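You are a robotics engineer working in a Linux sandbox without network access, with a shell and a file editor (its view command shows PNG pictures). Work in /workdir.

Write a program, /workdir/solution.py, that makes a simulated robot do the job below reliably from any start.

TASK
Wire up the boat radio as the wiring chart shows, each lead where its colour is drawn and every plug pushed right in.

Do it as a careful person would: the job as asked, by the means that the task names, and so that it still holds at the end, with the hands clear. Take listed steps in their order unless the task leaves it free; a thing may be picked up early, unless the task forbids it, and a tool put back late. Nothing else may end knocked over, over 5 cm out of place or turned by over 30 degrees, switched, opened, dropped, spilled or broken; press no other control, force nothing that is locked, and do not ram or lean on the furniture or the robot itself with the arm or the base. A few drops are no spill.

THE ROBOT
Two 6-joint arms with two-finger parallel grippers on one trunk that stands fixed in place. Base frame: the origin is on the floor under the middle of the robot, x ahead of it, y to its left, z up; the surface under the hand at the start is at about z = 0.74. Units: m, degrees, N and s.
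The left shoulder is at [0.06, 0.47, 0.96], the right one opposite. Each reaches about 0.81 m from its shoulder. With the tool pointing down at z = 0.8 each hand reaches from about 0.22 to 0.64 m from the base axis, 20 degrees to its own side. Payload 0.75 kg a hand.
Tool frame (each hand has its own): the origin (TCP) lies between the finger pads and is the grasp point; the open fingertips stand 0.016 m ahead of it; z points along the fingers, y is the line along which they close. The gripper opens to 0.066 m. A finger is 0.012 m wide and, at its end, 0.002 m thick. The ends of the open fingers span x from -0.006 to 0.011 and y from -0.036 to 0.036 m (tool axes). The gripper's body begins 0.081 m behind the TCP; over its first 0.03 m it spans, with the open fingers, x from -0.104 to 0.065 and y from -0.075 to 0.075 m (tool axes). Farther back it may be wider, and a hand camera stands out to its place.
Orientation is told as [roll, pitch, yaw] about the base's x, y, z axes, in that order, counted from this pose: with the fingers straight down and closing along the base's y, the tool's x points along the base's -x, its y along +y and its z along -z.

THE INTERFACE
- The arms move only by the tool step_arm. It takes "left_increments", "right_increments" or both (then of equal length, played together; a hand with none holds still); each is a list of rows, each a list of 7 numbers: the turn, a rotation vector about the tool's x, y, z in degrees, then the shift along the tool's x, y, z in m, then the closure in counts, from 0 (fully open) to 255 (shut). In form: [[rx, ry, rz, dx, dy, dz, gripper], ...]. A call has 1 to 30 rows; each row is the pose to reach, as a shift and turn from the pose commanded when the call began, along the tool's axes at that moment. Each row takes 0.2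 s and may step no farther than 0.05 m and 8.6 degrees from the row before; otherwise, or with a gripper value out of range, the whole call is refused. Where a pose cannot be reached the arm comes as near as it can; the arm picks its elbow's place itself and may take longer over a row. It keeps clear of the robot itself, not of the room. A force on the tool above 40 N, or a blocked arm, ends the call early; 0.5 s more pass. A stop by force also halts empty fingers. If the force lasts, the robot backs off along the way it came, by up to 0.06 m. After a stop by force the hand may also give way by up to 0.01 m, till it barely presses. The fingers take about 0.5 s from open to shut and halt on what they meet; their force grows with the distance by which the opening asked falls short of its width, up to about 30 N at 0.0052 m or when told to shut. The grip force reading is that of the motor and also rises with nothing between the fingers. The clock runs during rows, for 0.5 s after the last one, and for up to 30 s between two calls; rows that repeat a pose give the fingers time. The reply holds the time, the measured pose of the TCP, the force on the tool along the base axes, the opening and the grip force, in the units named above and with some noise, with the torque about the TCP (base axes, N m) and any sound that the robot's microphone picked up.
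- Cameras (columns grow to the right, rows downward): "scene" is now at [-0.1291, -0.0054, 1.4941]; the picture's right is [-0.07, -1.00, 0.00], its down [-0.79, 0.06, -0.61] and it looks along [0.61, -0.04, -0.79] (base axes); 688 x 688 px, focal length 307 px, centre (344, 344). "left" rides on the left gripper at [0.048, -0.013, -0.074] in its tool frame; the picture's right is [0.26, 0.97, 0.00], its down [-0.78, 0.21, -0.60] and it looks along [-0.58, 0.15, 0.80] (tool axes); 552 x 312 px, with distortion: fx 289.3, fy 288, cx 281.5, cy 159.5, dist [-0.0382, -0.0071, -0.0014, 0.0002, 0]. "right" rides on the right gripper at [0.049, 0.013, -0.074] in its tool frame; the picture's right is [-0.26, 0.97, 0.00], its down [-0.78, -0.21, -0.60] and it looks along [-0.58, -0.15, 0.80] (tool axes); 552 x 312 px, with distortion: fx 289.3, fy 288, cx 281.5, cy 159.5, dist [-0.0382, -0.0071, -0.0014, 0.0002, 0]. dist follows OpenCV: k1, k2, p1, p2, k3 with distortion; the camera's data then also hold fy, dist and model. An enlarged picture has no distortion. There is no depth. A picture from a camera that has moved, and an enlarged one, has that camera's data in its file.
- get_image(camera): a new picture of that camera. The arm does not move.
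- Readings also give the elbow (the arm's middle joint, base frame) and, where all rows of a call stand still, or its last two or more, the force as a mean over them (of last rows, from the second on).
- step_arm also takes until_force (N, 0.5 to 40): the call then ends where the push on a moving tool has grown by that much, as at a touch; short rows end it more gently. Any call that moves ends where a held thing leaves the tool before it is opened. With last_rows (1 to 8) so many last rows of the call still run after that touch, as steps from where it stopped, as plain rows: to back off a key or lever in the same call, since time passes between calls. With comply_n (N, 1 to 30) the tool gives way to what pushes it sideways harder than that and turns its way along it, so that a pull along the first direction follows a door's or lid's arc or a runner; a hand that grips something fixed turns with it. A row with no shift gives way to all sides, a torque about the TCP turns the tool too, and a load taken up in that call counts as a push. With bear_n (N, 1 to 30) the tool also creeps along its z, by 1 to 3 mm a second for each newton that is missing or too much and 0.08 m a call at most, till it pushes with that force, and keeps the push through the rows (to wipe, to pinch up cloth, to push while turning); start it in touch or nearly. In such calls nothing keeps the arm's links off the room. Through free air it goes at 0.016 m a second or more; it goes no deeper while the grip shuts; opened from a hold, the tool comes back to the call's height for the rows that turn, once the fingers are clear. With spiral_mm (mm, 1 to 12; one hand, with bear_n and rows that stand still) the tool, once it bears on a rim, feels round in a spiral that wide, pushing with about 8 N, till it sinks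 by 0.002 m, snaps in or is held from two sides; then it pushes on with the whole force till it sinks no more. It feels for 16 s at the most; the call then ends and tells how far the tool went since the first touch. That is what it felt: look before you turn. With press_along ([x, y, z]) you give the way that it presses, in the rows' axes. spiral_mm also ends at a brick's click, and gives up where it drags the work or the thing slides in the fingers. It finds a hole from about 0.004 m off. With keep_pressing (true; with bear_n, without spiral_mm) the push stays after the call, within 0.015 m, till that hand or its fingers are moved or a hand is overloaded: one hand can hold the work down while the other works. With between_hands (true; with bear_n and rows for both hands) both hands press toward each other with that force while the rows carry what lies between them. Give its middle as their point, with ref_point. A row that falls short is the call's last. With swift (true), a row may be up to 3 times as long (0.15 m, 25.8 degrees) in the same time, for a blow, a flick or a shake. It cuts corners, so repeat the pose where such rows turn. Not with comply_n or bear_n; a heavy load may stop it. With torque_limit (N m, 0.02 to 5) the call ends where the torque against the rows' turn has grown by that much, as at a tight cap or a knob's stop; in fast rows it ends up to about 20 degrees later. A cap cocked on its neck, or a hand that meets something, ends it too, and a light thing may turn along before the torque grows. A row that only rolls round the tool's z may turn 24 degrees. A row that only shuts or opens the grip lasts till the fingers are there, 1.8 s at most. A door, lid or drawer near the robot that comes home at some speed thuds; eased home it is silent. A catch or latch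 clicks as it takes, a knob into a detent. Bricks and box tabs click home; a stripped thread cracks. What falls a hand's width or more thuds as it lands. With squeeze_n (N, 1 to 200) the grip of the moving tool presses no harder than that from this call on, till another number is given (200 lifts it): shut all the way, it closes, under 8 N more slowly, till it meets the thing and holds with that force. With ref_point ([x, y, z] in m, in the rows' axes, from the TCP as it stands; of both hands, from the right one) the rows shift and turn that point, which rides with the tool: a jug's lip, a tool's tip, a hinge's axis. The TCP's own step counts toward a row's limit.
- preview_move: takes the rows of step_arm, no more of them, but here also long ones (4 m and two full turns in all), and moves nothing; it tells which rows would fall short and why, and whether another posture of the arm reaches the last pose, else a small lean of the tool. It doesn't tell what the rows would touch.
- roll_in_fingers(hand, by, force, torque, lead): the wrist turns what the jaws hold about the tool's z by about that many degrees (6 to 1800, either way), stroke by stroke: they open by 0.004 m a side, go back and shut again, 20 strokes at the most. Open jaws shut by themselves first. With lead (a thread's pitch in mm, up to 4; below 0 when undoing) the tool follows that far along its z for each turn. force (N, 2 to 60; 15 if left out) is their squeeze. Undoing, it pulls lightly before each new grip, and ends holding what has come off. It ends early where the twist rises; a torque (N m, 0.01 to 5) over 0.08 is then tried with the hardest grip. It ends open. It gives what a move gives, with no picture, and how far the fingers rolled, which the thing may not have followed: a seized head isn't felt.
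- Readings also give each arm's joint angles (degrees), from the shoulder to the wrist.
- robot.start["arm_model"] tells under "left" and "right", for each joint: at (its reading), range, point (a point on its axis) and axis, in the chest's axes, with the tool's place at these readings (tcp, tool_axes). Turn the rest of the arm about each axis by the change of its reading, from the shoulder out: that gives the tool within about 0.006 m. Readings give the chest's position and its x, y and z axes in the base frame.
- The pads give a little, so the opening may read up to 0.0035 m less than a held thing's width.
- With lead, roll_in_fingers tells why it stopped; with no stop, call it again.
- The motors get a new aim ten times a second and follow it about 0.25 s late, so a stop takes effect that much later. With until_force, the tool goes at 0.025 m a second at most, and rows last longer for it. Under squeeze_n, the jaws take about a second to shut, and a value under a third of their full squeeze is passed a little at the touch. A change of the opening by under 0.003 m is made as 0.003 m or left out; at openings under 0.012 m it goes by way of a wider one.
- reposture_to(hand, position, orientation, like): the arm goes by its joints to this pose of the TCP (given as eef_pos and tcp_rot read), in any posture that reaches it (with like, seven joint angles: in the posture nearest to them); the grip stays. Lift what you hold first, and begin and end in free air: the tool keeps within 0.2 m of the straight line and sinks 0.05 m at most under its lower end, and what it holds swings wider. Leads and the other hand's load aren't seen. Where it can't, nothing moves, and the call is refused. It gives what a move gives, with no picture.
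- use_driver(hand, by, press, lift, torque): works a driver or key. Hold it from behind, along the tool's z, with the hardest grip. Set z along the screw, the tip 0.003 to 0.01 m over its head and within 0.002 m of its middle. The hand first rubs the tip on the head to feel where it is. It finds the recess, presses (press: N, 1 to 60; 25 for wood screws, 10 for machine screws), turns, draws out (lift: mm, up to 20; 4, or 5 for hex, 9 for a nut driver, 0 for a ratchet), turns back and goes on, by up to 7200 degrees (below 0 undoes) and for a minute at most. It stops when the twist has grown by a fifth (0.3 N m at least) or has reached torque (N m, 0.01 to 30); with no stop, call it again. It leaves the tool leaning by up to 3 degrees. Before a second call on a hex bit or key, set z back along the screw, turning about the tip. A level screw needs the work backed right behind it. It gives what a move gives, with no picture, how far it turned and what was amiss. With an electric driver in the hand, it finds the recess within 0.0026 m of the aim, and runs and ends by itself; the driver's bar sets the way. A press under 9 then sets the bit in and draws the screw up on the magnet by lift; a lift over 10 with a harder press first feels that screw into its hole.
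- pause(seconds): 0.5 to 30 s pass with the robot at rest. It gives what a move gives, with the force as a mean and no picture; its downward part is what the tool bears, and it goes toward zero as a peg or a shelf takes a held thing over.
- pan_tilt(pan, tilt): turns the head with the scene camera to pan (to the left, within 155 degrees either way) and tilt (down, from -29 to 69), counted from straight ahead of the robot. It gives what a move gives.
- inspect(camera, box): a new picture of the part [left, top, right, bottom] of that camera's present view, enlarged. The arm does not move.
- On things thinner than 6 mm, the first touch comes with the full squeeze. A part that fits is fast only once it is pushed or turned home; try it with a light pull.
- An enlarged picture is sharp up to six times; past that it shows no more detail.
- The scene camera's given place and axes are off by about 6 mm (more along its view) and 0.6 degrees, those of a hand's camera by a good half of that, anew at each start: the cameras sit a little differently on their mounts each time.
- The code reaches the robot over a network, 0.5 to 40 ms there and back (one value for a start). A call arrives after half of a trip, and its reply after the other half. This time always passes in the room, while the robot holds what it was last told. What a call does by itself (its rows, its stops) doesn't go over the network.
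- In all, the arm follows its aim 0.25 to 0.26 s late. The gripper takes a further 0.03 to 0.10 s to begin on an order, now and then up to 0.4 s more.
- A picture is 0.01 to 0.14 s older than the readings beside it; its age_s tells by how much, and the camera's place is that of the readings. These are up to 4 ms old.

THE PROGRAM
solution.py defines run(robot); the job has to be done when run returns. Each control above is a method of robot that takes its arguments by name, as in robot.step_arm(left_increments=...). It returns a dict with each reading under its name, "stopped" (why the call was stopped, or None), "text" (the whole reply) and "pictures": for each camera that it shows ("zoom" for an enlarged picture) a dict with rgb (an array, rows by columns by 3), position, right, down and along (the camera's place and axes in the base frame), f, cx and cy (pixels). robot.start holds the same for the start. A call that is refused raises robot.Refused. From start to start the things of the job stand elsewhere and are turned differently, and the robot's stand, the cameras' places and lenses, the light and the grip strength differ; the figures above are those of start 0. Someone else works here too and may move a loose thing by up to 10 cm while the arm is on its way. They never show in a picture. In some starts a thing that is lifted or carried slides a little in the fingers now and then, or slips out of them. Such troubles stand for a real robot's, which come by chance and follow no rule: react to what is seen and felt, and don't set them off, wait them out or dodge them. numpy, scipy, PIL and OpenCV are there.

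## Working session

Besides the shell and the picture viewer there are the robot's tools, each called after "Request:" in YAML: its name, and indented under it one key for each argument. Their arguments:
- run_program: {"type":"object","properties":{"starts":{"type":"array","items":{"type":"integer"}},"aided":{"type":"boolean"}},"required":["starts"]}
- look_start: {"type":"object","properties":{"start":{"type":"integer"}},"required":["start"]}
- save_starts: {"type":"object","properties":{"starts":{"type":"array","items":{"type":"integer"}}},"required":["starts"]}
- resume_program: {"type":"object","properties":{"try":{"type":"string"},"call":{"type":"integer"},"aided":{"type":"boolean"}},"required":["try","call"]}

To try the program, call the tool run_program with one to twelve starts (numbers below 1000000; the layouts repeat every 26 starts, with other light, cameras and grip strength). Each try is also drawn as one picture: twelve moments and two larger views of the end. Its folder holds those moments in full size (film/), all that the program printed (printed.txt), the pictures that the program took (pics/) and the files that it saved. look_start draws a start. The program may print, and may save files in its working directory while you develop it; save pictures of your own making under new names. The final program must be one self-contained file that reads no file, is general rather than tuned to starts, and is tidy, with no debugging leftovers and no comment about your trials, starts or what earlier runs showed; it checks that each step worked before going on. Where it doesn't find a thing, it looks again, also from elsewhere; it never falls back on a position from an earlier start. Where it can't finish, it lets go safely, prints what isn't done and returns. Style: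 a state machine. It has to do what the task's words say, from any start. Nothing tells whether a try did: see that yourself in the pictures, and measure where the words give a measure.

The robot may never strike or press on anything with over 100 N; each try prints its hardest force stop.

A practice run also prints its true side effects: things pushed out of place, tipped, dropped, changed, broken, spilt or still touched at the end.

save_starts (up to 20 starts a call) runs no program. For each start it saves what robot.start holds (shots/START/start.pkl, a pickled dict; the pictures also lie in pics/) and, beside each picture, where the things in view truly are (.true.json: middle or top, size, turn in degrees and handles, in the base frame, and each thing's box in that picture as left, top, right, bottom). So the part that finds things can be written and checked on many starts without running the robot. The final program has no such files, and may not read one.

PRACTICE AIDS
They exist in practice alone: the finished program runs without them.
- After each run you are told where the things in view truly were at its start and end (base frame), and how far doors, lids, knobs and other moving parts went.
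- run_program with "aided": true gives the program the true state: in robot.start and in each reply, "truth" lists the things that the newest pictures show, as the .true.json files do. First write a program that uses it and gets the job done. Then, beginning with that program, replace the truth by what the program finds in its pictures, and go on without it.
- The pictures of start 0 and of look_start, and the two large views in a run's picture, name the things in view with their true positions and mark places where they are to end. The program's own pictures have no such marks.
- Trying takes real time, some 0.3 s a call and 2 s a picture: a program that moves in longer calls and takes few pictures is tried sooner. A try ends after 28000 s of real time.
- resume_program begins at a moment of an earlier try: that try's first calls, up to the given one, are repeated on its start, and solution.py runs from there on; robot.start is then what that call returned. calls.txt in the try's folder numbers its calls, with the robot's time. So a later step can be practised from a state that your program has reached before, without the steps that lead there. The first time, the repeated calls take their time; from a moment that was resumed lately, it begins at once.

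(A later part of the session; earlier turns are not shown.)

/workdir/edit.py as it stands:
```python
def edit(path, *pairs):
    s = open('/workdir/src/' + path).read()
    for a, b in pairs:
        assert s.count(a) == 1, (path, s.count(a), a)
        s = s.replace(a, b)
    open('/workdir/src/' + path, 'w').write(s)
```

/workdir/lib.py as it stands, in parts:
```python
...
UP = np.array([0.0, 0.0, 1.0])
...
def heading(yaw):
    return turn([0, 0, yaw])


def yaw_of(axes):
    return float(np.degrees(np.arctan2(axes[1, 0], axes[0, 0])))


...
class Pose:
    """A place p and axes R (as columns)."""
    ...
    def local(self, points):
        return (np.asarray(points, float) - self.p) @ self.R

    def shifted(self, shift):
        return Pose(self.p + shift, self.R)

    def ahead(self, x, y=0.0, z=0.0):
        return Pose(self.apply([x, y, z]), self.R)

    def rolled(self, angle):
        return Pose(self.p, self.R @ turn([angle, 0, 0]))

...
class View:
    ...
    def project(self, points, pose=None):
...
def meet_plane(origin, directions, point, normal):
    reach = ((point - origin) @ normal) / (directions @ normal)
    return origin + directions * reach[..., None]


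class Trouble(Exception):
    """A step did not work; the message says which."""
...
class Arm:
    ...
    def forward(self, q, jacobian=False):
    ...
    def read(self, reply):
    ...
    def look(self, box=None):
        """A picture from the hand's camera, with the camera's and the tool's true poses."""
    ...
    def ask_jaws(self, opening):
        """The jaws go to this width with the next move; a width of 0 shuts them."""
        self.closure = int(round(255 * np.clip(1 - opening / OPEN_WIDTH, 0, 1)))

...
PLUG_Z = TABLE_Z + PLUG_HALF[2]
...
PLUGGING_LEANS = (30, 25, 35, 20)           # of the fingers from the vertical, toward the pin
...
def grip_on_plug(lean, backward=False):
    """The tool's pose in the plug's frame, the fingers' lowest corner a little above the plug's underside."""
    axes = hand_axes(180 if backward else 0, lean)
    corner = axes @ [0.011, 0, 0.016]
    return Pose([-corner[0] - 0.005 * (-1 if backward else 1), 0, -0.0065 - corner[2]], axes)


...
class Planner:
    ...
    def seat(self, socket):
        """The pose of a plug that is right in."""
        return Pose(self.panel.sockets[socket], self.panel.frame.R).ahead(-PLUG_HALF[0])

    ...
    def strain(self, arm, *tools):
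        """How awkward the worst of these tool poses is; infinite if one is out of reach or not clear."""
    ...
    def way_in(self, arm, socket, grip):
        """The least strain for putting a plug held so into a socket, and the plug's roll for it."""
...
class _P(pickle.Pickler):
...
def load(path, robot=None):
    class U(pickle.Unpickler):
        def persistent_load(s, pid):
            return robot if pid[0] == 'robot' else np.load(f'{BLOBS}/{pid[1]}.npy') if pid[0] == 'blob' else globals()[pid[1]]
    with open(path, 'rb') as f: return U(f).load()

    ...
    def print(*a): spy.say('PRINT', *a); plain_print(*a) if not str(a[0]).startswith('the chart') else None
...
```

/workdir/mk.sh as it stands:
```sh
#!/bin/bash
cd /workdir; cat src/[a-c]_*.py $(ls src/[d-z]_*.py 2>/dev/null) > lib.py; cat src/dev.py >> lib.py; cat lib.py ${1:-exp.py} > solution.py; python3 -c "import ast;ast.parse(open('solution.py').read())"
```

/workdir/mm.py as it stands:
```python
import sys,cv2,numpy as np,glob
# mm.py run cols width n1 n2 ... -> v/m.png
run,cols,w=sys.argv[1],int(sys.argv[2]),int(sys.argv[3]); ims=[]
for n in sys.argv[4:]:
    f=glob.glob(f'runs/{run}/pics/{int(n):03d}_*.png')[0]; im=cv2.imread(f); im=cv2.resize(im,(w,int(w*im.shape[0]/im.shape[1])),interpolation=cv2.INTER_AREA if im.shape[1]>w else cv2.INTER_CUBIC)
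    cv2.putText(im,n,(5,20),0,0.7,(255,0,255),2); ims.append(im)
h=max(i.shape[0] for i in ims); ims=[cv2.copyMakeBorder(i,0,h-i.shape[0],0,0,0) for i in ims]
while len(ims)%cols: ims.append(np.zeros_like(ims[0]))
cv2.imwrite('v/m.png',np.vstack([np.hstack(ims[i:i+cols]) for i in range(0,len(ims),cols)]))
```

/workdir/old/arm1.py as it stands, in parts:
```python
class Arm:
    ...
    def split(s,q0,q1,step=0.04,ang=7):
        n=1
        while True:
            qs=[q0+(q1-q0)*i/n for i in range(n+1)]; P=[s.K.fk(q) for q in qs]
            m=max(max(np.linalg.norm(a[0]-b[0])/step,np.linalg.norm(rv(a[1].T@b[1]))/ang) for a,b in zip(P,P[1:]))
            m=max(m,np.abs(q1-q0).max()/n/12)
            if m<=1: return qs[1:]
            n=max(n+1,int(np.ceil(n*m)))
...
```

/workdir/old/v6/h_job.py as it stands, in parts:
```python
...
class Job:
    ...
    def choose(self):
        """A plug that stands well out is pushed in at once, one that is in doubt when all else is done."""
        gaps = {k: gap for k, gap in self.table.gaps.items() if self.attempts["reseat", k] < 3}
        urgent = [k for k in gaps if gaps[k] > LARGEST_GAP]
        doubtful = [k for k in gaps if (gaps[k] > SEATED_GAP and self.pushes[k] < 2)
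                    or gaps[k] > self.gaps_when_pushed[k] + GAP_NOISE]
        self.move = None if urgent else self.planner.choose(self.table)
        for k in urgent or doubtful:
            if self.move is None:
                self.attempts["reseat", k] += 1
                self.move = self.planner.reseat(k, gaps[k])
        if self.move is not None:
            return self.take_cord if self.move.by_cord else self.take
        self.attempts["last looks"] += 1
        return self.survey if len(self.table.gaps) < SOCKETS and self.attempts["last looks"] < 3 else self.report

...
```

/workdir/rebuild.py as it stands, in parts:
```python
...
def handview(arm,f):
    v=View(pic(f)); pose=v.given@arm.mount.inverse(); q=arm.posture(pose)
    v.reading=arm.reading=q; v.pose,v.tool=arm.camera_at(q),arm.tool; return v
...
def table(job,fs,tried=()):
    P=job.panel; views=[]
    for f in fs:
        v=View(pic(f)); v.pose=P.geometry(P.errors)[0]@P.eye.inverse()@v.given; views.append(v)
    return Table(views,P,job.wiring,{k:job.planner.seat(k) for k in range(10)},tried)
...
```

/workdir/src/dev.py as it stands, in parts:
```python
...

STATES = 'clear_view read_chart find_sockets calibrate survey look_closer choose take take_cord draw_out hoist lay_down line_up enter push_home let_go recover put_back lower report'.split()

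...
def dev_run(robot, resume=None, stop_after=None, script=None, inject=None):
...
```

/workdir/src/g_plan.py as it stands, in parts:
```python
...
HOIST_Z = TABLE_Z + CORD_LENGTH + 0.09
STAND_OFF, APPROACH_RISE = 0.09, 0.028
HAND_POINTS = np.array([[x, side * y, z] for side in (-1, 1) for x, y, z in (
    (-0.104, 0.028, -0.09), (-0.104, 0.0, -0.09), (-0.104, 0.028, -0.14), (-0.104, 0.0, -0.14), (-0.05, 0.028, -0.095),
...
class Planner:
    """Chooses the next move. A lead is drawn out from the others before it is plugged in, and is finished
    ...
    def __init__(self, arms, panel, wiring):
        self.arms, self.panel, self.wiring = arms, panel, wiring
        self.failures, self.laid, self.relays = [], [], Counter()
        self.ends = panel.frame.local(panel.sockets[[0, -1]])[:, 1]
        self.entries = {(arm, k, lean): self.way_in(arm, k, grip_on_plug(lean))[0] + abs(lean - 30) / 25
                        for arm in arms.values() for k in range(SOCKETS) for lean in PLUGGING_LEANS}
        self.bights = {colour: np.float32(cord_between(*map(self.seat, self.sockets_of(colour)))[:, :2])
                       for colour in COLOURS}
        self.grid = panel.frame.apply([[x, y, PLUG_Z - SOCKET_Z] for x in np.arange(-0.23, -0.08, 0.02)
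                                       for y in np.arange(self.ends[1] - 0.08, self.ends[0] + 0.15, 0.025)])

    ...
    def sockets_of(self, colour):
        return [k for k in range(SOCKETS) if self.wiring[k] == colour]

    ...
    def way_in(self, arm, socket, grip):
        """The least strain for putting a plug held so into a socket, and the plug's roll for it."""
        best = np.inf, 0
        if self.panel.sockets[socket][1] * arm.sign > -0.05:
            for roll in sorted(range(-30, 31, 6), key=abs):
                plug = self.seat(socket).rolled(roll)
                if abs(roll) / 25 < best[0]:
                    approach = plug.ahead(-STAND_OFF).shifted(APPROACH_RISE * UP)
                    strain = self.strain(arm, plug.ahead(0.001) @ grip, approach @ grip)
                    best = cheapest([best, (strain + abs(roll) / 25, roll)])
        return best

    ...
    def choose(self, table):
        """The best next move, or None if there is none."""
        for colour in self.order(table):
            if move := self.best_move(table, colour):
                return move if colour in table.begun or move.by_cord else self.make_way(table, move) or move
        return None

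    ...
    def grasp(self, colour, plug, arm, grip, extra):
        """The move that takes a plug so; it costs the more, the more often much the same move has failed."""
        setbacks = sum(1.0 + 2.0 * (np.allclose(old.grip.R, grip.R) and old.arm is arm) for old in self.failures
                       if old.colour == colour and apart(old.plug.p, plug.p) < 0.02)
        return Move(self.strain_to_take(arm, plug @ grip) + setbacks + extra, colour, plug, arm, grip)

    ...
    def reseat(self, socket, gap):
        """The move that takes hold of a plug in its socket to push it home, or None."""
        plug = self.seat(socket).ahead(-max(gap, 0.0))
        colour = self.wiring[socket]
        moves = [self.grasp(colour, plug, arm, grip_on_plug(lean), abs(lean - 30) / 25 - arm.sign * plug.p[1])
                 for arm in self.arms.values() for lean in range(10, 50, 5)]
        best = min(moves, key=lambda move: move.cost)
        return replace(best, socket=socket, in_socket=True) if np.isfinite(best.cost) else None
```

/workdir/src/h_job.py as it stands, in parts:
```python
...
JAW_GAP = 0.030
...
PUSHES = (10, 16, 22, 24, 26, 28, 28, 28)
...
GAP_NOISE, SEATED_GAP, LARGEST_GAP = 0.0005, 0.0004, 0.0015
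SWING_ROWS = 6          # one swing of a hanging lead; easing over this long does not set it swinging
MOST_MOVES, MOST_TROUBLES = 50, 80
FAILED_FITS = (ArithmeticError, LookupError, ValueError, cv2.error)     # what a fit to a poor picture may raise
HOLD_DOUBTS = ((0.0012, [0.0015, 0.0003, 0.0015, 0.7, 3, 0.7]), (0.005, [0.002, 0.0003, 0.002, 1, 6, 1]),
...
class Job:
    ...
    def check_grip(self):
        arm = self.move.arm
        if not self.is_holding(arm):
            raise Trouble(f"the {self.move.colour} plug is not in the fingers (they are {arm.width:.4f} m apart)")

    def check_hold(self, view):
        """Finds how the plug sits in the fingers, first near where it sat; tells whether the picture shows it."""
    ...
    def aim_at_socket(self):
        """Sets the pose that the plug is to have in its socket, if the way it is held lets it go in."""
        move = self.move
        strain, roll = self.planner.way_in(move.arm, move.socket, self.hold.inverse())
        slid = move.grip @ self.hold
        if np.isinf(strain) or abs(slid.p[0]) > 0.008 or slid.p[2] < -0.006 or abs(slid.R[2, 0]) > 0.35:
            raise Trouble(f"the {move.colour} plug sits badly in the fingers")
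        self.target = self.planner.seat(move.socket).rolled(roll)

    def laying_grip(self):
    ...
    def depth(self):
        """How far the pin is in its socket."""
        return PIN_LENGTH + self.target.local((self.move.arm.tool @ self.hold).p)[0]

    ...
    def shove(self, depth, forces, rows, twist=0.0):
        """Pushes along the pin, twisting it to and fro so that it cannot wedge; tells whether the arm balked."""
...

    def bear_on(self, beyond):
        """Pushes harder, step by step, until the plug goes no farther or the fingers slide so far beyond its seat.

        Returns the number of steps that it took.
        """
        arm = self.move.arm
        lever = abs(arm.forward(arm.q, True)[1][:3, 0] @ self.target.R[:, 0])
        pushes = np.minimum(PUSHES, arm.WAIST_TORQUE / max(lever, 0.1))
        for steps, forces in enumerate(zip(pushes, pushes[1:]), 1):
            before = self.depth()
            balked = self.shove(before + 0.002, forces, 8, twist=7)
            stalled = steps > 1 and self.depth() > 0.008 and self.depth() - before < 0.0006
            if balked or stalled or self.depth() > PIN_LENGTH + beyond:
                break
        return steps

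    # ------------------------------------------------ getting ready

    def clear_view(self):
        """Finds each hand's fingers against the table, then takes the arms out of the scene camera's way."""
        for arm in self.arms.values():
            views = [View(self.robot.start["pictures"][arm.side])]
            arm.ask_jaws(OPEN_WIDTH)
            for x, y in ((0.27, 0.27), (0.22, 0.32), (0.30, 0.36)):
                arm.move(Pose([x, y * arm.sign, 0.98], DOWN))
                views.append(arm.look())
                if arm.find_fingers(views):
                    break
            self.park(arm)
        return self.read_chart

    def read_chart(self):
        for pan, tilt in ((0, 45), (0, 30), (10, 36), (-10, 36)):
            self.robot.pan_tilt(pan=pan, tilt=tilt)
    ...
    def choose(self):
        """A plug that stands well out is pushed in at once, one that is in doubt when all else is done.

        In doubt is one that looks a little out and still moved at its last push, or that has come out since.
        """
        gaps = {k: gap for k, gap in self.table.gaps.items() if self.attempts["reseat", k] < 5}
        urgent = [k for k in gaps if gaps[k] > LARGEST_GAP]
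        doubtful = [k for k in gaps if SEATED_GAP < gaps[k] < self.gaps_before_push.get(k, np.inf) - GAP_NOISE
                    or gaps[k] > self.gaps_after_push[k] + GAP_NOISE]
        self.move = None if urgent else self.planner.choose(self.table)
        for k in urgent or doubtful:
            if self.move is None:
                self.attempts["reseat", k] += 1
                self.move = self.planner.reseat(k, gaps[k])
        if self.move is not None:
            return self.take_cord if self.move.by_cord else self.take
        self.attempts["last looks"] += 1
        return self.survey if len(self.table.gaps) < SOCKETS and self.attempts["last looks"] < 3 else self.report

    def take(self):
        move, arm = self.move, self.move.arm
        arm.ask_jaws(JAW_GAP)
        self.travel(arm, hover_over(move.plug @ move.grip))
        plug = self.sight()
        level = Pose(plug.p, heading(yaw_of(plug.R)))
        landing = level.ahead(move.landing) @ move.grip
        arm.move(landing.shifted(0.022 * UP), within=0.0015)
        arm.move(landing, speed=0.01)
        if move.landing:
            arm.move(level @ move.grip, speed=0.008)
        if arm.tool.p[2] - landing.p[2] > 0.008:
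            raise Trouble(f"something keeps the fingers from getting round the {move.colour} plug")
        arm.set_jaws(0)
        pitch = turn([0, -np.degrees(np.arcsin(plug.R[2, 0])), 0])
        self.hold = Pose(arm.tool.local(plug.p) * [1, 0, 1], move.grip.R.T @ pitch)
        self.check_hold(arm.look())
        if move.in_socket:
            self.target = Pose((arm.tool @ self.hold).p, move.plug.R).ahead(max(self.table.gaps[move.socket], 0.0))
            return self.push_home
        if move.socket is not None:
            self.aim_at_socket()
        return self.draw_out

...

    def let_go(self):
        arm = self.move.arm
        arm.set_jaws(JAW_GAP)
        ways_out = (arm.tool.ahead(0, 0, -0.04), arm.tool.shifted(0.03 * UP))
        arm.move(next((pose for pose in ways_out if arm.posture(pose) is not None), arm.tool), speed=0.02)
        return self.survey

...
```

```bash
cd /workdir && cat > t45.py <<'E'
import glob,re,numpy as np
from collections import Counter
W='yellow yellow red red green white blue green white blue'.split()
twin={0:1,1:0,2:3,3:2,4:7,7:4,5:8,8:5,6:9,9:6}
rows=[]; nfirst=Counter()
for f in sorted(glob.glob('runs/0[234]*/trace.txt')):
    L=open(f).read().split('\n'); seen={}
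    for i,l in enumerate(L):
        if '  gaps' in l and i+1<len(L) and '  true' in L[i+1]:
            g={int(a):float(b) for a,b in re.findall(r'(\d):(-?[\d.]+)',l)}
            t=re.findall(r'([yrgwb])(-?\d+)',L[i+1].split('true')[1])
            if len(t)!=len(g): continue
            for (k,v),(c,d) in zip(sorted(g.items()),t):
                if c!=W[k][0]: break
                if k not in seen: nfirst[min(int(d),4)]+=1
                seen[k]=1
                rows.append((f,k,v,int(d),g.get(twin[k])))
print(len({r[0] for r in rows}),'runs; first truth gaps',sorted(nfirst.items()))
for c in 'yellow red green white blue'.split():
    z=np.array([r[2] for r in rows if W[r[1]]==c and r[3]==0]); d=np.array([r[2]-r[4] for r in rows if W[r[1]]==c and r[3]==0 and r[4] is not None])
    print(c,len(z),np.percentile(z,[1,10,50,90,99]).round(2),'twin diff',np.percentile(d,[50,90,99]).round(2))
from itertools import groupby
for key,grp in groupby(sorted([r for r in rows if r[3]==1],key=lambda r:r[:2]),key=lambda r:r[:2]):
    grp=list(grp); print(key[0][5:-10],key[1],[r[2] for r in grp][:8],'twin',grp[-1][4])
E
python3 t45.py; grep -h -A16 'push_home' runs/043_start46/trace.txt | grep -E 'shove|push_home' | head -40
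```

```text
34 runs; first truth gaps [(0, 325), (1, 2), (2, 1)]
yellow 623 [-0.7  -0.3   0.9   1.3   1.58] twin diff [0.  1.2 1.6]
red 616 [-0.7 -0.2  0.1  0.4  0.5] twin diff [0.   0.3  1.03]
green 389 [-0.7  -0.5   0.    0.4   0.61] twin diff [0.  0.6 0.9]
white 336 [-2.1 -0.8 -0.4  0.1  0.2] twin diff [0.  0.4 1.4]
blue 467 [-1.3  -0.6  -0.3   0.    0.33] twin diff [0.  0.4 1.2]
021_start1 0 [0.7, 0.1, 0.8] twin 1.6
021_start1 1 [2.2] twin 0.7
021_start1 4 [1.1, 1.2, 1.2, 1.2] twin None
021_start1 5 [0.7, 0.6, 1.6, 1.6, 1.6, 1.6] twin -1.5
021_start1 8 [0.4, 0.4, -1.4, -1.6, -1.6, -1.5] twin 1.6
021_start3 0 [0.4, 0.4, 0.4, 0.4, 0.4, 0.4, 0.4, 0.4] twin 0.6
021_start3 1 [0.6, 0.6, 0.6, 0.6, 0.6, 0.6, 0.6, 0.6] twin 0.4
021_start3 4 [1.4, 1.2, 1.6, 1.3, 1.4, 1.4, 1.3, 1.3] twin None
025_start3 6 [0.2, 0.2, 0.1, 0.2] twin -1.1
025_start3 9 [-1.1, -1.0, -1.1, -1.1, -1.0, -0.9] twin -0.6
026_start4 3 [1.2, 1.1, 1.1, 1.1, 1.1] twin 0.1
026_start4 5 [0.2, 0.3, 0.7, 0.7, 0.7, 0.6, 0.6, 0.7] twin -0.8
026_start4 8 [-0.7, -0.7, -0.6, -0.6, -0.4, -0.3, -0.5, -0.1] twin 0.7
026_start5 5 [0.1, 0.2, 0.2, 0.2, 0.2, 0.2, 0.2, 0.2] twin -0.8
026_start5 8 [-0.8, -0.8, -0.6, -0.8, -0.8, -0.7, -0.8, -0.8] twin 0.1
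026_start7 4 [1.1] twin -0.4
026_start8 6 [0.5, 0.7, 0.8] twin 0.5
026_start8 9 [0.5, 0.2, 0.5] twin 0.8
028_start16 4 [1.3, 1.3, 1.2, 1.1] twin -0.2
  92  138.3 push_home 
  93  140.8   shove 16 N at [10.6 -0.4  0.2] F [-6.  8. -4.] w 14.8
  94  143.3   shove 22 N at [11.3 -0.2 -0.3] F [-16.   6.  -1.] w 14.8
  95  145.9   shove 24 N at [12.1 -0.1 -0.7] F [-18.   6.  -1.] w 14.8
  96  148.4   shove 26 N at [13.9 -0.  -0.6] F [-20.   6.  -1.] w 14.8
 103  158.8   shove 16 N at [ 9.5  0.3 -0.4] F [-10.   6.  -2.] w 14.8
 104  161.3   shove 22 N at [ 9.5  0.4 -0.8] F [-17.   5.  -1.] w 14.8
 133  201.9 push_home 
 134  204.4   shove 16 N at [10.1  0.1  1.3] F [-7.  3. -4.] w 14.8
 135  207.1   shove 22 N at [11.6  0.3  0.2] F [-22.   3.  -0.] w 14.8
 136  209.6   shove 24 N at [14.7  0.1 -0.4] F [-17.   3.  -4.] w 14.8
 140  216.1   shove 16 N at [ 9.7  0.4 -0.8] F [-14.   3.  -0.] w 14.8
 141  218.7   shove 22 N at [10.6  0.8 -1.1] F [-20.   3.  -0.] w 14.8
 142  221.2   shove 24 N at [12.1  0.7 -1.5] F [-21.   4.   0.] w 14.8
 194  312.0 push_home 
 195  314.6   shove 16 N at [ 7.5 -0.7  0.5] F [-17.   2.  -1.] w 14.8
 196  317.1   shove 22 N at [11.1 -0.9  0.2] F [-22.   2.  -1.] w 14.8
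 197  319.6   shove 24 N at [14.8 -0.9 -0.9] F [-23.   2.  -3.] w 14.8
 205  331.5   shove 16 N at [10.  -0.4 -0.3] F [-22.   5.   1.] w 14.8
 206  334.1   shove 22 N at [12.7 -0.7 -1.2] F [-26.   5.  -1.] w 14.8
 233  372.9 push_home 
 234  375.5   shove 16 N at [ 9.3 -0.8  1.1] F [-16.   2.  -2.] w 14.8
 235  378.0   shove 22 N at [11.8 -1.   0.7] F [-24.   3.  -1.] w 14.8
 236  380.5   shove 24 N at [14.1 -1.  -0.1] F [-28.   3.  -0.] w 14.8
 242  389.7   shove 16 N at [ 9.6 -0.7 -0.4] F [-22.   4.   1.] w 14.8
 243  392.3   shove 22 N at [10.8 -0.6 -0.8] F [-26.   2.   0.] w 14.8
 244  394.8   shove 24 N at [12.2 -0.6 -1.3] F [-25.   2.  -1.] w 14.8
 321  533.2 push_home 
 322  535.7   shove 16 N at [10.1 -0.2  0. ] F [-7.  5. -4.] w 14.8
 323  538.3   shove 22 N at [11.8  0.3 -1. ] F [-18.   3.  -1.] w 14.8
 324  540.8   shove 24 N at [13.8  0.3 -1.4] F [-18.   4.  -2.] w 14.8
 330  550.9   shove 16 N at [ 9.6  0.2 -0.5] F [-13.   3.   0.] w 14.8
 331  553.4   shove 22 N at [10.6  0.3 -1.2] F [-19.   3.  -0.] w 14.8
 332  555.9   shove 24 N at [12.1  0.5 -1.4] F [-19.   4.  -1.] w 14.8
 357  590.1 push_home 
 358  592.6   shove 16 N at [ 5.9  1.3 -1.3] F [-6. 12. -2.] w 14.8
 359  595.2   shove 20 N at [ 8.7  1.1 -0.9] F [-10.  12.  -3.] w 14.8
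 360  597.7   shove 20 N at [ 9.1  1.1 -0.7] F [-12.   9.  -0.] w 14.8
 367  608.9   shove 16 N at [ 9.5  0.6 -0.3] F [-8. 10. -0.] w 14.8
 368  611.4   shove 20 N at [ 9.8  0.6 -0. ] F [-9. 13. -1.] w 14.8
```

```bash
cd /workdir && cat > t46.py <<'E'
from rebuild import *
job=load('runs/048_start80723/ck_0.pkl'); D='/workdir/runs/048_start80723/pics/'
T=table(job,[D+f'{416+k}_zoom' for k in range(3)],range(10))
m=T.masks['white']; pts=T.grid[m]; loc=T.frame.local(pts); pts=pts[(loc[:,1]<-0.09)&(loc[:,1]>-0.31)&(loc[:,0]<-0.03)][::40]
print('apex on table plane',T.frame.local(pts)[:,0].max())
ims=[]
for n in (427,430,433):
    v=handview(job.arms['right'],D+f'{n}_right'); im=cv2.resize(v.rgb[...,::-1],None,fx=1.8,fy=1.8,interpolation=cv2.INTER_CUBIC)
    for z,c in ((0.745,(0,0,0)),(0.765,(255,0,255)),(0.785,(0,0,255)),(0.805,(0,255,255)),(0.825,(255,255,0))):
        q=meet_plane(T.eye,pts-T.eye,z*UP,UP)
        for u in v.project(q): cv2.circle(im,tuple(int(x) for x in u*1.8),1,c,-1)
    ims.append(im)
cv2.imwrite('v/m.png',np.vstack(ims[1:]))
E
python3 t46.py
```

```text
apex on table plane -0.035
```

View /workdir/v/m.png

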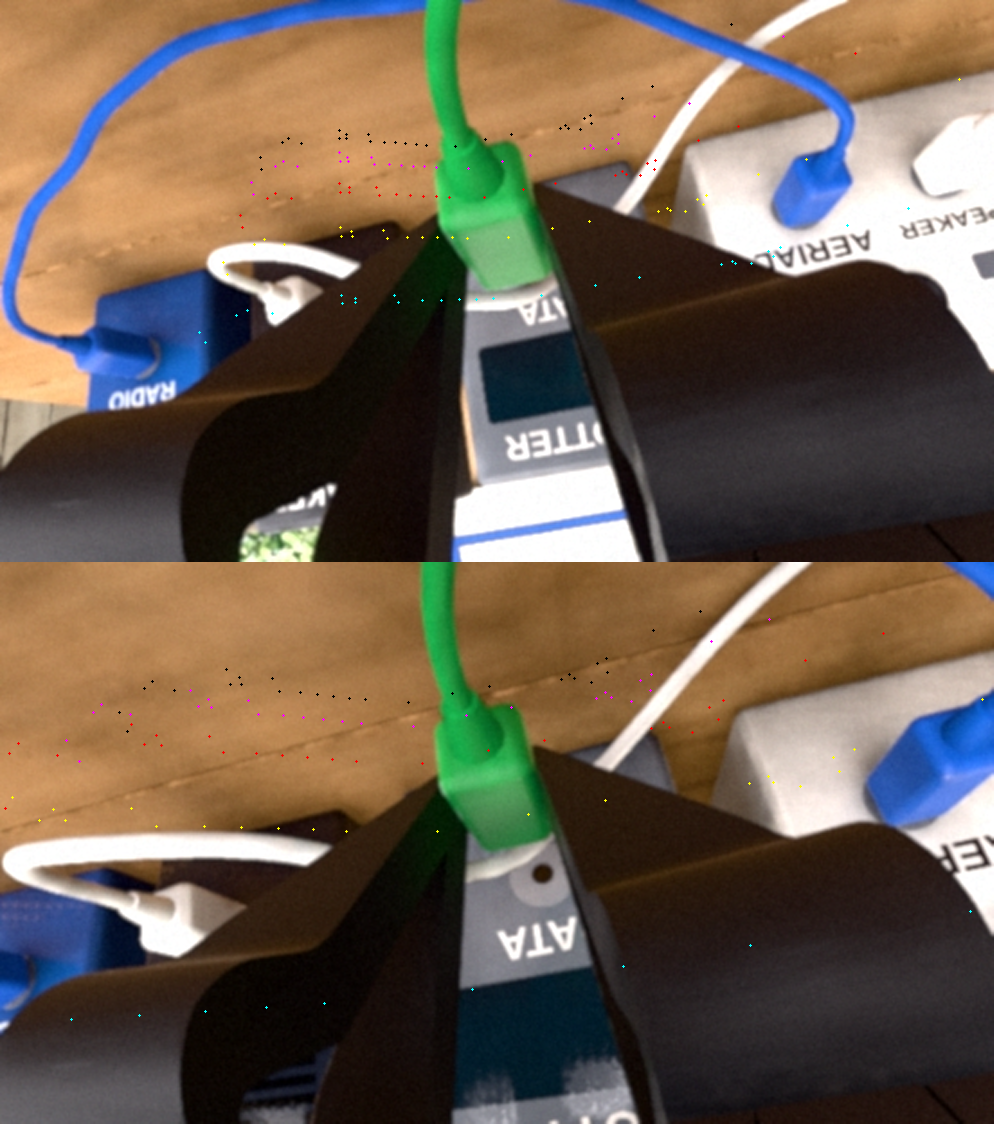

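```bash
cd /workdir && cat > t47.py <<'E'
import sys,glob,os; sys.path.insert(0,'.')
from lib import *
import lib
from multiprocessing import Pool
def one(r):
    f=sorted(glob.glob(r+'/ck_*.pkl'),key=lambda s:int(s.split('_')[-1][:-4]))
    job=load(f[0]); P=job.planner; out=[r]
    for rise in (0.028,0.06,0.075):
        lib.APPROACH_RISE=rise; row=[]
        for k in range(10):
            o=[]
            for a in job.arms.values():
                for l in PLUGGING_LEANS:
                    s,roll=P.way_in(a,k,grip_on_plug(l))
                    near=P.strain(a,P.seat(k).rolled(roll).ahead(-0.038).shifted(rise*UP)@grip_on_plug(l)) if np.isfinite(s) else 0
                    o.append((s+abs(l-30)/25,a.side[0],l,roll,near))
            b=min(o); row.append('%.1f%s%d/%d(%.1f)n%d'%(*b,sum(x[0]<3 for x in o)))
        out.append(' '.join(row))
    return '\n'.join(out)
if __name__=='__main__':
    with Pool(4) as p: print('\n'.join(p.map(one,['runs/043_start46','runs/043_start23','runs/043_start50','runs/048_start80859'])))
E
python3 t47.py
```

```text
runs/043_start46
0.2l25/0(0.0)n3 0.0l30/0(0.0)n3 0.0l30/0(0.0)n3 0.0l30/0(0.0)n6 0.0r30/0(0.0)n6 0.0r30/0(0.0)n3 0.0r30/0(0.0)n3 0.0r30/0(0.0)n3 0.2r30/-6(0.0)n3 1.0r30/-24(0.0)n3
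0.2l25/0(0.0)n3 0.0l30/0(0.0)n3 0.0l30/0(0.0)n3 0.0l30/0(0.0)n6 0.0r30/0(0.0)n6 0.0r30/0(0.0)n3 0.0r30/0(0.0)n3 0.0r30/0(0.0)n3 0.2r25/0(0.0)n3 1.0r30/-24(0.0)n3
0.2l25/0(0.0)n3 0.0l30/0(0.0)n3 0.0l30/0(0.0)n3 0.0l30/0(0.0)n6 0.0r30/0(0.0)n6 0.0r30/0(0.0)n3 0.0r30/0(0.0)n3 0.0r30/0(0.0)n3 0.2r25/0(0.0)n3 1.0r30/-24(0.0)n3
runs/043_start23
0.5l30/12(0.0)n3 0.2l25/0(0.0)n3 0.0l30/0(0.0)n3 0.0l30/0(0.0)n3 0.0l30/0(0.0)n3 0.0l30/0(0.0)n6 0.0r30/0(0.0)n6 0.0r30/0(0.0)n3 0.0r30/0(0.0)n3 0.4r35/-6(0.0)n3
0.5l30/12(0.0)n3 0.2l25/0(0.0)n3 0.0l30/0(0.0)n3 0.0l30/0(0.0)n3 0.0l30/0(0.0)n3 0.0l30/0(0.0)n6 0.0r30/0(0.0)n6 0.0r30/0(0.0)n3 0.0r30/0(0.0)n3 0.4r35/-6(0.0)n3
0.5l30/12(0.0)n3 0.2l25/0(0.0)n3 0.0l30/0(0.0)n3 0.0l30/0(0.0)n3 0.0l30/0(0.0)n3 0.0l30/0(0.0)n6 0.0r30/0(0.0)n6 0.0r30/0(0.0)n3 0.0r30/0(0.0)n3 0.4r35/-6(0.0)n3
runs/043_start50
0.2l25/0(0.0)n3 0.0l30/0(0.0)n3 0.0l30/0(0.0)n3 0.0l30/0(0.0)n6 0.0r30/0(0.0)n6 0.0r30/0(0.0)n3 0.0r30/0(0.0)n3 0.0r30/0(0.0)n3 0.2r30/-6(0.0)n3 1.0r30/-24(0.0)n3
0.2l25/0(0.0)n3 0.0l30/0(0.0)n3 0.0l30/0(0.0)n3 0.0l30/0(0.0)n6 0.0r30/0(0.0)n6 0.0r30/0(0.0)n3 0.0r30/0(0.0)n3 0.0r30/0(0.0)n3 0.2r30/-6(0.0)n3 1.0r30/-24(0.0)n3
0.2l25/0(0.0)n3 0.0l30/0(0.0)n3 0.0l30/0(0.0)n3 0.0l30/0(0.0)n6 0.0r30/0(0.0)n6 0.0r30/0(0.0)n3 0.0r30/0(0.0)n3 0.0r30/0(0.0)n3 0.2r30/-6(0.0)n3 1.0r30/-24(0.0)n3
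runs/048_start80859
0.2l25/0(0.0)n3 0.0l30/0(0.0)n3 0.0l30/0(0.0)n3 0.0l30/0(0.0)n6 0.0r30/0(0.0)n6 0.0r30/0(0.0)n3 0.0r30/0(0.0)n3 0.0r30/0(0.0)n3 0.2r30/-6(0.0)n3 1.0r30/-24(0.0)n3
0.2l25/0(0.0)n3 0.0l30/0(0.0)n3 0.0l30/0(0.0)n3 0.0l30/0(0.0)n6 0.0r30/0(0.0)n6 0.0r30/0(0.0)n3 0.0r30/0(0.0)n3 0.0r30/0(0.0)n3 0.2r30/-6(0.0)n3 1.0r30/-24(0.0)n3
0.2l25/0(0.0)n3 0.0l30/0(0.0)n3 0.0l30/0(0.0)n3 0.0l30/0(0.0)n6 0.0r30/0(0.0)n6 0.0r30/0(0.0)n3 0.0r30/0(0.0)n3 0.0r30/0(0.0)n3 0.2r30/-6(0.0)n3 1.0r30/-24(0.0)n3
```

```bash
cd /workdir && python3 - <<'E'
from edit import edit
edit('g_plan.py',
('STAND_OFF, APPROACH_RISE = 0.09, 0.028\n','STAND_OFF, APPROACH_RISE = 0.09, 0.07       # a plug comes to its socket over the cords that arch before it\nROLLS = sorted(range(-30, 31, 6), key=abs)  # of a plug about its pin\n'),
('''        self.failures, self.laid, self.relays = [], [], Counter()
''','''        self.failures, self.laid, self.relays, self.rolls = [], [], Counter(), Counter()
'''),
('for roll in sorted(range(-30, 31, 6), key=abs):','for roll in ROLLS:'),
('''        """The move that takes hold of a plug in its socket to push it home, or None."""
        plug = self.seat(socket).ahead(-max(gap, 0.0))
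        colour = self.wiring[socket]
        moves = [self.grasp(colour, plug, arm, grip_on_plug(lean), abs(lean - 30) / 25 - arm.sign * plug.p[1])
                 for arm in self.arms.values() for lean in range(10, 50, 5)]
        best = min(moves, key=lambda move: move.cost)
''','''        """The move that takes hold of a plug in its socket, best at the roll that it went in with; or None."""
        plug = self.seat(socket).ahead(-max(gap, 0.0))
        moves = [self.grasp(self.wiring[socket], plug.rolled(roll), arm, grip_on_plug(lean),
                            abs(lean - 30) / 25 + abs(roll - self.rolls[socket]) / 12 - arm.sign * plug.p[1])
                 for arm in self.arms.values() for lean in range(10, 50, 5) for roll in ROLLS]
        best = min(moves, key=lambda move: move.cost)
'''))
edit('h_job.py',
('MOST_MOVES, MOST_TROUBLES = 50, 80\n','MOST_MOVES, MOST_TROUBLES, MOST_RESEATS = 60, 80, 8\n'),
('''        self.target = self.planner.seat(move.socket).rolled(roll)
''','''        self.planner.rolls[move.socket] = roll
        self.target = self.planner.seat(move.socket).rolled(roll)
'''),
('''    def bear_on(self, beyond):
''','''    def force_steps(self):
        """The forces along the pin, from and to, for one shove after the other; none is too much for the arm."""
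        arm = self.move.arm
        lever = abs(arm.forward(arm.q, True)[1][:3, 0] @ self.target.R[:, 0])
        pushes = np.minimum(PUSHES, arm.WAIST_TORQUE / max(lever, 0.1))
        return np.stack([pushes[:-1], pushes[1:]], 1)

    def bear_on(self, beyond):
'''),
('''        arm = self.move.arm
        lever = abs(arm.forward(arm.q, True)[1][:3, 0] @ self.target.R[:, 0])
        pushes = np.minimum(PUSHES, arm.WAIST_TORQUE / max(lever, 0.1))
        for steps, forces in enumerate(zip(pushes, pushes[1:]), 1):
''','''        for steps, forces in enumerate(self.force_steps(), 1):
'''),
('''                break
        return steps
''','''                break
        return steps

    def is_in_doubt(self, socket):
        """Whether a plug looks a little out, or more so than its fellow, and moved at its last push; or has crept out."""
        gap, pushed = self.table.gaps[socket], self.gaps_after_push[socket]
        fellow = min(self.table.gaps.get(k, gap) for k in self.planner.sockets_of(self.wiring[socket]))
        looks_out = max(gap, pushed) > SEATED_GAP or gap > fellow + GAP_NOISE
        moved = gap < self.gaps_before_push.get(socket, np.inf) - GAP_NOISE
        return (looks_out and moved) or gap > pushed + GAP_NOISE

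    def reseat(self, sockets):
        """The move for the first of these plugs that an arm can take hold of again, or None."""
        for k in sockets:
            self.attempts["reseat", k] += 1
            if self.attempts["reseat", k] <= MOST_RESEATS and (move := self.planner.reseat(k, self.table.gaps[k])):
                return move
        return None
'''),
('''        """A plug that stands well out is pushed in at once, one that is in doubt when all else is done.

        In doubt is one that looks a little out and still moved at its last push, or that has come out since.
        """
        gaps = {k: gap for k, gap in self.table.gaps.items() if self.attempts["reseat", k] < 5}
        urgent = [k for k in gaps if gaps[k] > LARGEST_GAP]
        doubtful = [k for k in gaps if SEATED_GAP < gaps[k] < self.gaps_before_push.get(k, np.inf) - GAP_NOISE
                    or gaps[k] > self.gaps_after_push[k] + GAP_NOISE]
        self.move = None if urgent else self.planner.choose(self.table)
        for k in urgent or doubtful:
            if self.move is None:
                self.attempts["reseat", k] += 1
                self.move = self.planner.reseat(k, gaps[k])
''','''        """A plug that stands well out is pushed in at once, one that is in doubt when all else is done."""
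        self.move = (self.reseat(k for k, gap in self.table.gaps.items() if gap > LARGEST_GAP)
                     or self.planner.choose(self.table) or self.reseat(filter(self.is_in_doubt, self.table.gaps)))
'''),
('''        level = Pose(plug.p, heading(yaw_of(plug.R)))
        landing = level.ahead(move.landing) @ move.grip
        arm.move(landing.shifted(0.022 * UP), within=0.0015)
''','''        level = plug if move.in_socket else Pose(plug.p, heading(yaw_of(plug.R)))
        landing = level.ahead(move.landing) @ move.grip
        arm.move(level.ahead(move.landing, 0, 0.022) @ move.grip, within=0.0015)
'''),
('''            self.target = Pose((arm.tool @ self.hold).p, move.plug.R).ahead(max(self.table.gaps[move.socket], 0.0))
            return self.push_home
''','''            gap = self.table.gaps[move.socket]
            self.target = Pose((arm.tool @ self.hold).p, move.plug.R).ahead(max(gap, 0.0))
            is_stuck = gap > LARGEST_GAP and self.attempts["reseat", move.socket] % 3 == 0
            return self.unplug if is_stuck else self.push_home
'''),
('''    def let_go(self):
''','''    def unplug(self):
        """Pulls out a plug that two more pushes have not brought home, as when it has pinched a cord, to begin anew."""
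        move = self.move
        for forces in self.force_steps():
            if self.shove(self.depth() - 0.003, -forces, 8, twist=7) or self.depth() < 0:
                break
        if not self.check_hold(move.arm.look()) or self.depth() > 0.001:
            raise Trouble(f"the {move.colour} plug does not come out of socket {move.socket + 1}")
        del self.table.gaps[move.socket]
        move.in_socket, move.plug = False, Pose([*move.plug.ahead(-STAND_OFF).p[:2], PLUG_Z], self.panel.frame.R)
        return self.put_back

    def let_go(self):
'''))
edit('dev.py',("enter push_home let_go","enter push_home unplug let_go"))
E
cat > exp_res.py <<'E'
def fresh(job, spy):
    r = spy.start
    for side, arm in job.arms.items():
        arm.read(r)
        if arm.width < 0.06: arm.ask_jaws(JAW_GAP)
        reply = spy.reposture_to(hand=side, position=r[side + '_eef_pos'], orientation=r[side + '_tcp_rot'])
        arm.aim = arm.reading.copy(); arm.read(reply)
    job.planner = Planner(job.arms, job.panel, job.wiring); job.planner.rolls[9] = -24
    job.clear_view = job.survey
def run(robot): dev_run(robot, resume=('runs/RUN', 0), inject=fresh, stop_after=STOP)
E
grep inspect runs/048_start80723/calls.txt | awk '{printf "%s ",$1}'; echo;  grep inspect runs/048_start80859/calls.txt | awk '{printf "%s ",$1}'; sed 's/RUN/048_start80723/; s/STOP/7/' exp_res.py > /tmp/e.py; ./mk.sh /tmp/e.py
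```

```text
9 10 13 14 15 16 43 44 45 65 66 67 88 89 90 110 111 112 151 152 153 190 191 192 230 231 232 266 267 268 288 289 290 310 311 312 332 333 334 372 373 374 410 411 412 438 439 440 469 470 471 495 496 497 526 527 528 553 554 555 607 608 609 648 649 650 695 696 697 732 733 734 757 758 759 785 786 787 811 812 813 837 838 839 
9 12 13 14 15 42 43 44 86 87 88 123 124 125 145 146 147 168 169 170 209 210 211 235 236 237 270 271 272 273 274 275 276 277 278 
```

Request:
resume_program:
  try: "048_start80723"
  call: 412

```text
start 80723: the program ran to its end; ended at 946 s after 186 calls; force stops 1, the hardest at 43 N; side effects: none; picture: runs/050_start80723/film.png
truly, at the start (base frame, m): yellow radio lead middle [0.349, 0.108, 0.751]; yellow radio plug middle [0.468, 0.105, 0.748], turned -117.0 degrees; yellow radio plug middle [0.424, 0.02, 0.748], turned -117.0 degrees; red radio lead middle [0.255, 0.116, 0.744]; red radio plug middle [0.373, 0.14, 0.748], turned -101.0 degrees; red radio plug middle [0.352, 0.047, 0.748], turned -101.0 degrees; green radio lead middle [0.259, 0.139, 0.743]; green radio plug middle [0.357, 0.199, 0.748], turned -84.0 degrees; green radio plug middle [0.378, 0.104, 0.748], turned -84.0 degrees; white radio lead middle [0.304, -0.287, 0.743]; white radio plug middle [0.402, -0.219, 0.748], turned -79.0 degrees; white radio plug middle [0.421, -0.313, 0.748], turned -79.0 degrees; blue radio lead middle [0.255, -0.102, 0.743]; blue radio plug middle [0.372, -0.076, 0.748], turned -101.0 degrees; blue radio plug middle [0.353, -0.17, 0.748], turned -101.0 degrees
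truly, at the end (base frame, m): yellow radio lead middle [0.247, 0.153, 0.745]; yellow radio plug middle [0.295, -0.007, 0.748], turned 36.0 degrees; yellow radio plug middle [0.363, 0.276, 0.748], turned 126.0 degrees; red radio lead middle [0.269, 0.126, 0.743]; red radio plug middle [0.376, 0.1, 0.748], turned -132.0 degrees; red radio plug middle [0.353, 0.047, 0.748], turned -108.0 degrees; green radio lead middle [0.353, -0.047, 0.772]; green radio plug middle [0.505, -0.024, 0.78], turned 90.0 degrees; green radio plug middle [0.35, -0.175, 0.748], turned -155.0 degrees; white radio lead middle [0.477, -0.197, 0.77]; white radio plug middle [0.505, -0.325, 0.78], turned 90.0 degrees; white radio plug middle [0.505, -0.076, 0.78], turned -72.0 degrees; blue radio lead middle [0.43, -0.274, 0.76]; blue radio plug middle [0.505, -0.128, 0.78], turned -90.0 degrees; blue radio plug middle [0.505, -0.42, 0.78], turned -90.0 degrees
unplug: the green plug does not come out of socket 8
```

```bash
cd /workdir && cut -c1-150 runs/050_start80723/trace.txt | grep -v '  fit' | head -120
```

```text
   2  681.1 survey 
   5  681.1   gaps 4:0.2 5:0.1 6:0.2 7:3.0 8:-0.3 9:0.0 loose yyrr cpu 1.0
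   5  681.1 choose 
   5  681.1 take -0.2 green [ 0.498 -0.219] yaw1 right lean30 land0.0 -> S7 RESEAT
  13  692.1 push_home 
  14  694.6   shove 16 N at [ 7.7  0.5 -1. ] F [-13.   3.   0.] w 15.0
  15  697.1   shove 22 N at [ 9.2  0.5 -1.3] F [-18.   4.  -0.] w 15.0
  16  699.6   shove 24 N at [11.4  0.4 -1.3] F [-17.   5.  -2.] w 15.0
  21  707.6   shove 16 N at [10.2  0.1 -0.7] F [-11.   4.  -2.] w 15.0
  22  710.2   shove 22 N at [11.4 -0.  -0.9] F [-16.   4.  -2.] w 15.0
  22  710.2 let_go 
  25  714.3 survey 
  30  718.6   gaps 4:0.1 5:0.1 6:0.2 7:2.8 8:-0.2 9:0.0 loose yyrr cpu 1.1
  30  718.6 choose 
  30  718.6 take -0.2 green [ 0.498 -0.219] yaw1 right lean30 land0.0 -> S7 RESEAT
  37  728.0 push_home 
  38  730.5   shove 16 N at [ 8.1  1.1 -0.2] F [-14.   3.   2.] w 15.0
  39  733.1   shove 22 N at [ 9.5  0.9 -0.9] F [-17.   4.  -0.] w 15.0
  40  735.6   shove 24 N at [11.2  0.8 -1.4] F [-18.   4.   0.] w 15.0
  48  747.1   shove 16 N at [10.2 -0.  -0.6] F [-11.   4.  -2.] w 15.0
  49  749.6   shove 22 N at [11.  -0.  -0.9] F [-18.   3.  -0.] w 15.0
  50  752.2   shove 24 N at [12.5 -0.1 -1.4] F [-20.   4.  -1.] w 15.0
  50  752.2 let_go 
  53  756.3 survey 
  58  760.8   gaps 4:0.1 5:0.1 6:0.2 7:2.3 8:-0.1 9:0.2 loose yyrr cpu 1.1
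  58  760.8 choose 
  58  760.8 take -0.2 green [ 0.499 -0.219] yaw1 right lean30 land0.0 -> S7 RESEAT
  68  774.4 unplug 
  69  776.9   shove -16 N at [-14.9   4.9 -15.4] F [5. 1. 0.] w 15.2
  70  776.9 PRINT unplug: the green plug does not come out of socket 8
  70  776.9 recover 
  70  776.9 let_go 
  72  779.7 survey 
  77  784.0   gaps 4:0.2 5:0.1 6:0.3 8:-0.2 9:0.1 loose yyrrg cpu 1.0
  77  784.0 choose 
  77  784.0 take 1.3 green [ 0.491 -0.211] yaw-14 right lean25 land0.0 -> S7
  84  793.5 draw_out 
  84  793.5 line_up 
  90  800.8   locate 1 shift [-0.1  0.1 -0.3]
  90  800.8 enter 
  94  807.0   shove 0 N at [ 1.7 -0.1 -0.5] F [-7. -4.  3.] w 15.0
  95  809.0   shove 10 N at [ 6.  -0.5 -0.6] F [-7.  3. -0.] w 15.0
  95  809.0 push_home 
  96  811.5   shove 16 N at [ 8.5 -0.4 -1.6] F [-9.  5. -2.] w 15.0
  97  814.0   shove 22 N at [ 9.7 -0.4 -2.7] F [-20.   2.  -1.] w 15.0
  98  816.5   shove 24 N at [11.9 -0.5 -2.6] F [-19.   3.  -2.] w 15.0
  99  819.0   shove 26 N at [13.8 -0.6 -2.9] F [-22.   3.  -1.] w 15.0
 107  831.0   shove 16 N at [10.   0.1 -0.1] F [-13.   3.  -1.] w 15.0
 108  833.5   shove 22 N at [11.7  0.1 -0.8] F [-20.   3.  -1.] w 15.0
 108  833.5 let_go 
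 111  837.6 survey 
 116  841.9   gaps 4:0.3 5:0.1 6:0.3 7:2.4 8:-0.1 9:0.2 loose yyrr cpu 0.9
 116  841.9 choose 
 116  841.9 take 1.0 green [ 0.499 -0.219] yaw1 right lean25 land0.0 -> S7 RESEAT
 124  852.7 push_home 
 125  855.3   shove 16 N at [ 8.6 -0.2 -0.5] F [-15.   2.   2.] w 15.9
 126  857.8   shove 22 N at [11.3 -0.2 -0.5] F [-19.   3.   2.] w 15.9
 131  866.5   shove 16 N at [10.2  0.3 -0.4] F [-13.   3.   1.] w 16.1
 132  869.0   shove 22 N at [11.1  0.4 -0.4] F [-20.   2.   2.] w 15.9
 133  871.5   shove 24 N at [13.7  0.4  0. ] F [-18.   3.   0.] w 15.9
 133  871.5 let_go 
 136  876.0 survey 
 141  880.8   gaps 4:0.2 5:0.1 6:0.3 7:2.6 8:-0.3 9:0.2 loose yyrr cpu 1.0
 141  880.8 choose 
 141  880.8 take 1.0 green [ 0.498 -0.219] yaw1 right lean25 land0.0 -> S7 RESEAT
 148  890.3 push_home 
 149  892.8   shove 16 N at [ 8.5  0.4 -0.8] F [-12.   3.   0.] w 15.2
 150  895.4   shove 22 N at [10.1  0.5 -1.4] F [-17.   4.   0.] w 15.1
 151  897.9   shove 24 N at [12.1  0.4 -1.7] F [-17.   5.   0.] w 15.2
 157  906.5   shove 16 N at [ 9.8  0.  -0.4] F [-12.   4.  -0.] w 15.6
 158  909.1   shove 22 N at [11.4  0.1 -0.9] F [-18.   4.   0.] w 15.7
 158  909.1 let_go 
 161  913.2 survey 
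 166  917.7   gaps 4:0.3 5:0.1 6:0.2 7:2.8 8:-0.4 9:0.2 loose yyrr cpu 1.0
 166  917.7 choose 
 166  917.7 take 1.0 green [ 0.498 -0.219] yaw1 right lean25 land0.0 -> S7 RESEAT
 173  927.2 unplug 
 174  929.8   shove -16 N at [-18.6  14.9 -15.3] F [ 6.  5. -4.] w 15.0
 175  929.8 put_back 
 175  929.8 lay_down 
 179  937.6 let_go 
 181  940.2 survey 
 186  945.5   gaps 4:0.3 5:0.1 6:0.3 8:-0.3 9:0.1 loose yyrrg cpu 1.0
```

```bash
cd /workdir && grep -A5 ' unplug $' runs/050_start80723/trace.txt | cut -c1-140; ls runs/050_start80723/pics | grep png | sed 's/.png//' | tr '\n' ' '
```

```text
  68  774.4 unplug 
  69  776.9   shove -16 N at [-14.9   4.9 -15.4] F [5. 1. 0.] w 15.2
  70  776.9   fit share 0.23 moved [-1.2 -0.2  0.3] [ 0.  -1.6 -0.2] w 15.2
  70  776.9   fit share 0.16 moved [-0.3  0.   0.9] [0.2 1.6 0.2] w 15.2
  70  776.9   fit share 0.38 moved [ 32.5   0.5 -14.8] [-0.1 -1.2 -0. ] w 15.2
  70  776.9 PRINT unplug: the green plug does not come out of socket 8
--
 173  927.2 unplug 
 174  929.8   shove -16 N at [-18.6  14.9 -15.3] F [ 6.  5. -4.] w 15.0
 175  929.8   fit share 0.90 moved [ 0.7  0.1 -0.1] [ 0.1  0.4 -0.1] w 15.0
 175  929.8   fit share 0.94 moved [ 0.7  0.  -0.1] [-0.1  0.2 -0.4] w 15.0
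 175  929.8   fit share 0.88 moved [ 1.   0.1 -0.2] [ 0.4  0.2 -0.3] w 15.0
 175  929.8 put_back 
460_zoom 463_zoom 464_zoom 465_zoom 468_right 473_right 489_zoom 490_zoom 491_zoom 494_right 498_right 518_zoom 519_zoom 520_zoom 523_right 531_right 533_right 538_zoom 539_zoom 540_zoom 543_right 547_right 550_right 553_right 578_zoom 579_zoom 580_zoom 583_right 588_right 604_zoom 605_zoom 606_zoom 609_right 613_right 630_zoom 631_zoom 632_zoom 635_right 639_right 641_right 650_zoom 651_zoom 652_zoom 
```

```bash
cd /workdir && python3 mm.py 050_start80723 3 520 533 550 641 539 579 651
```

```text
(no output)
```

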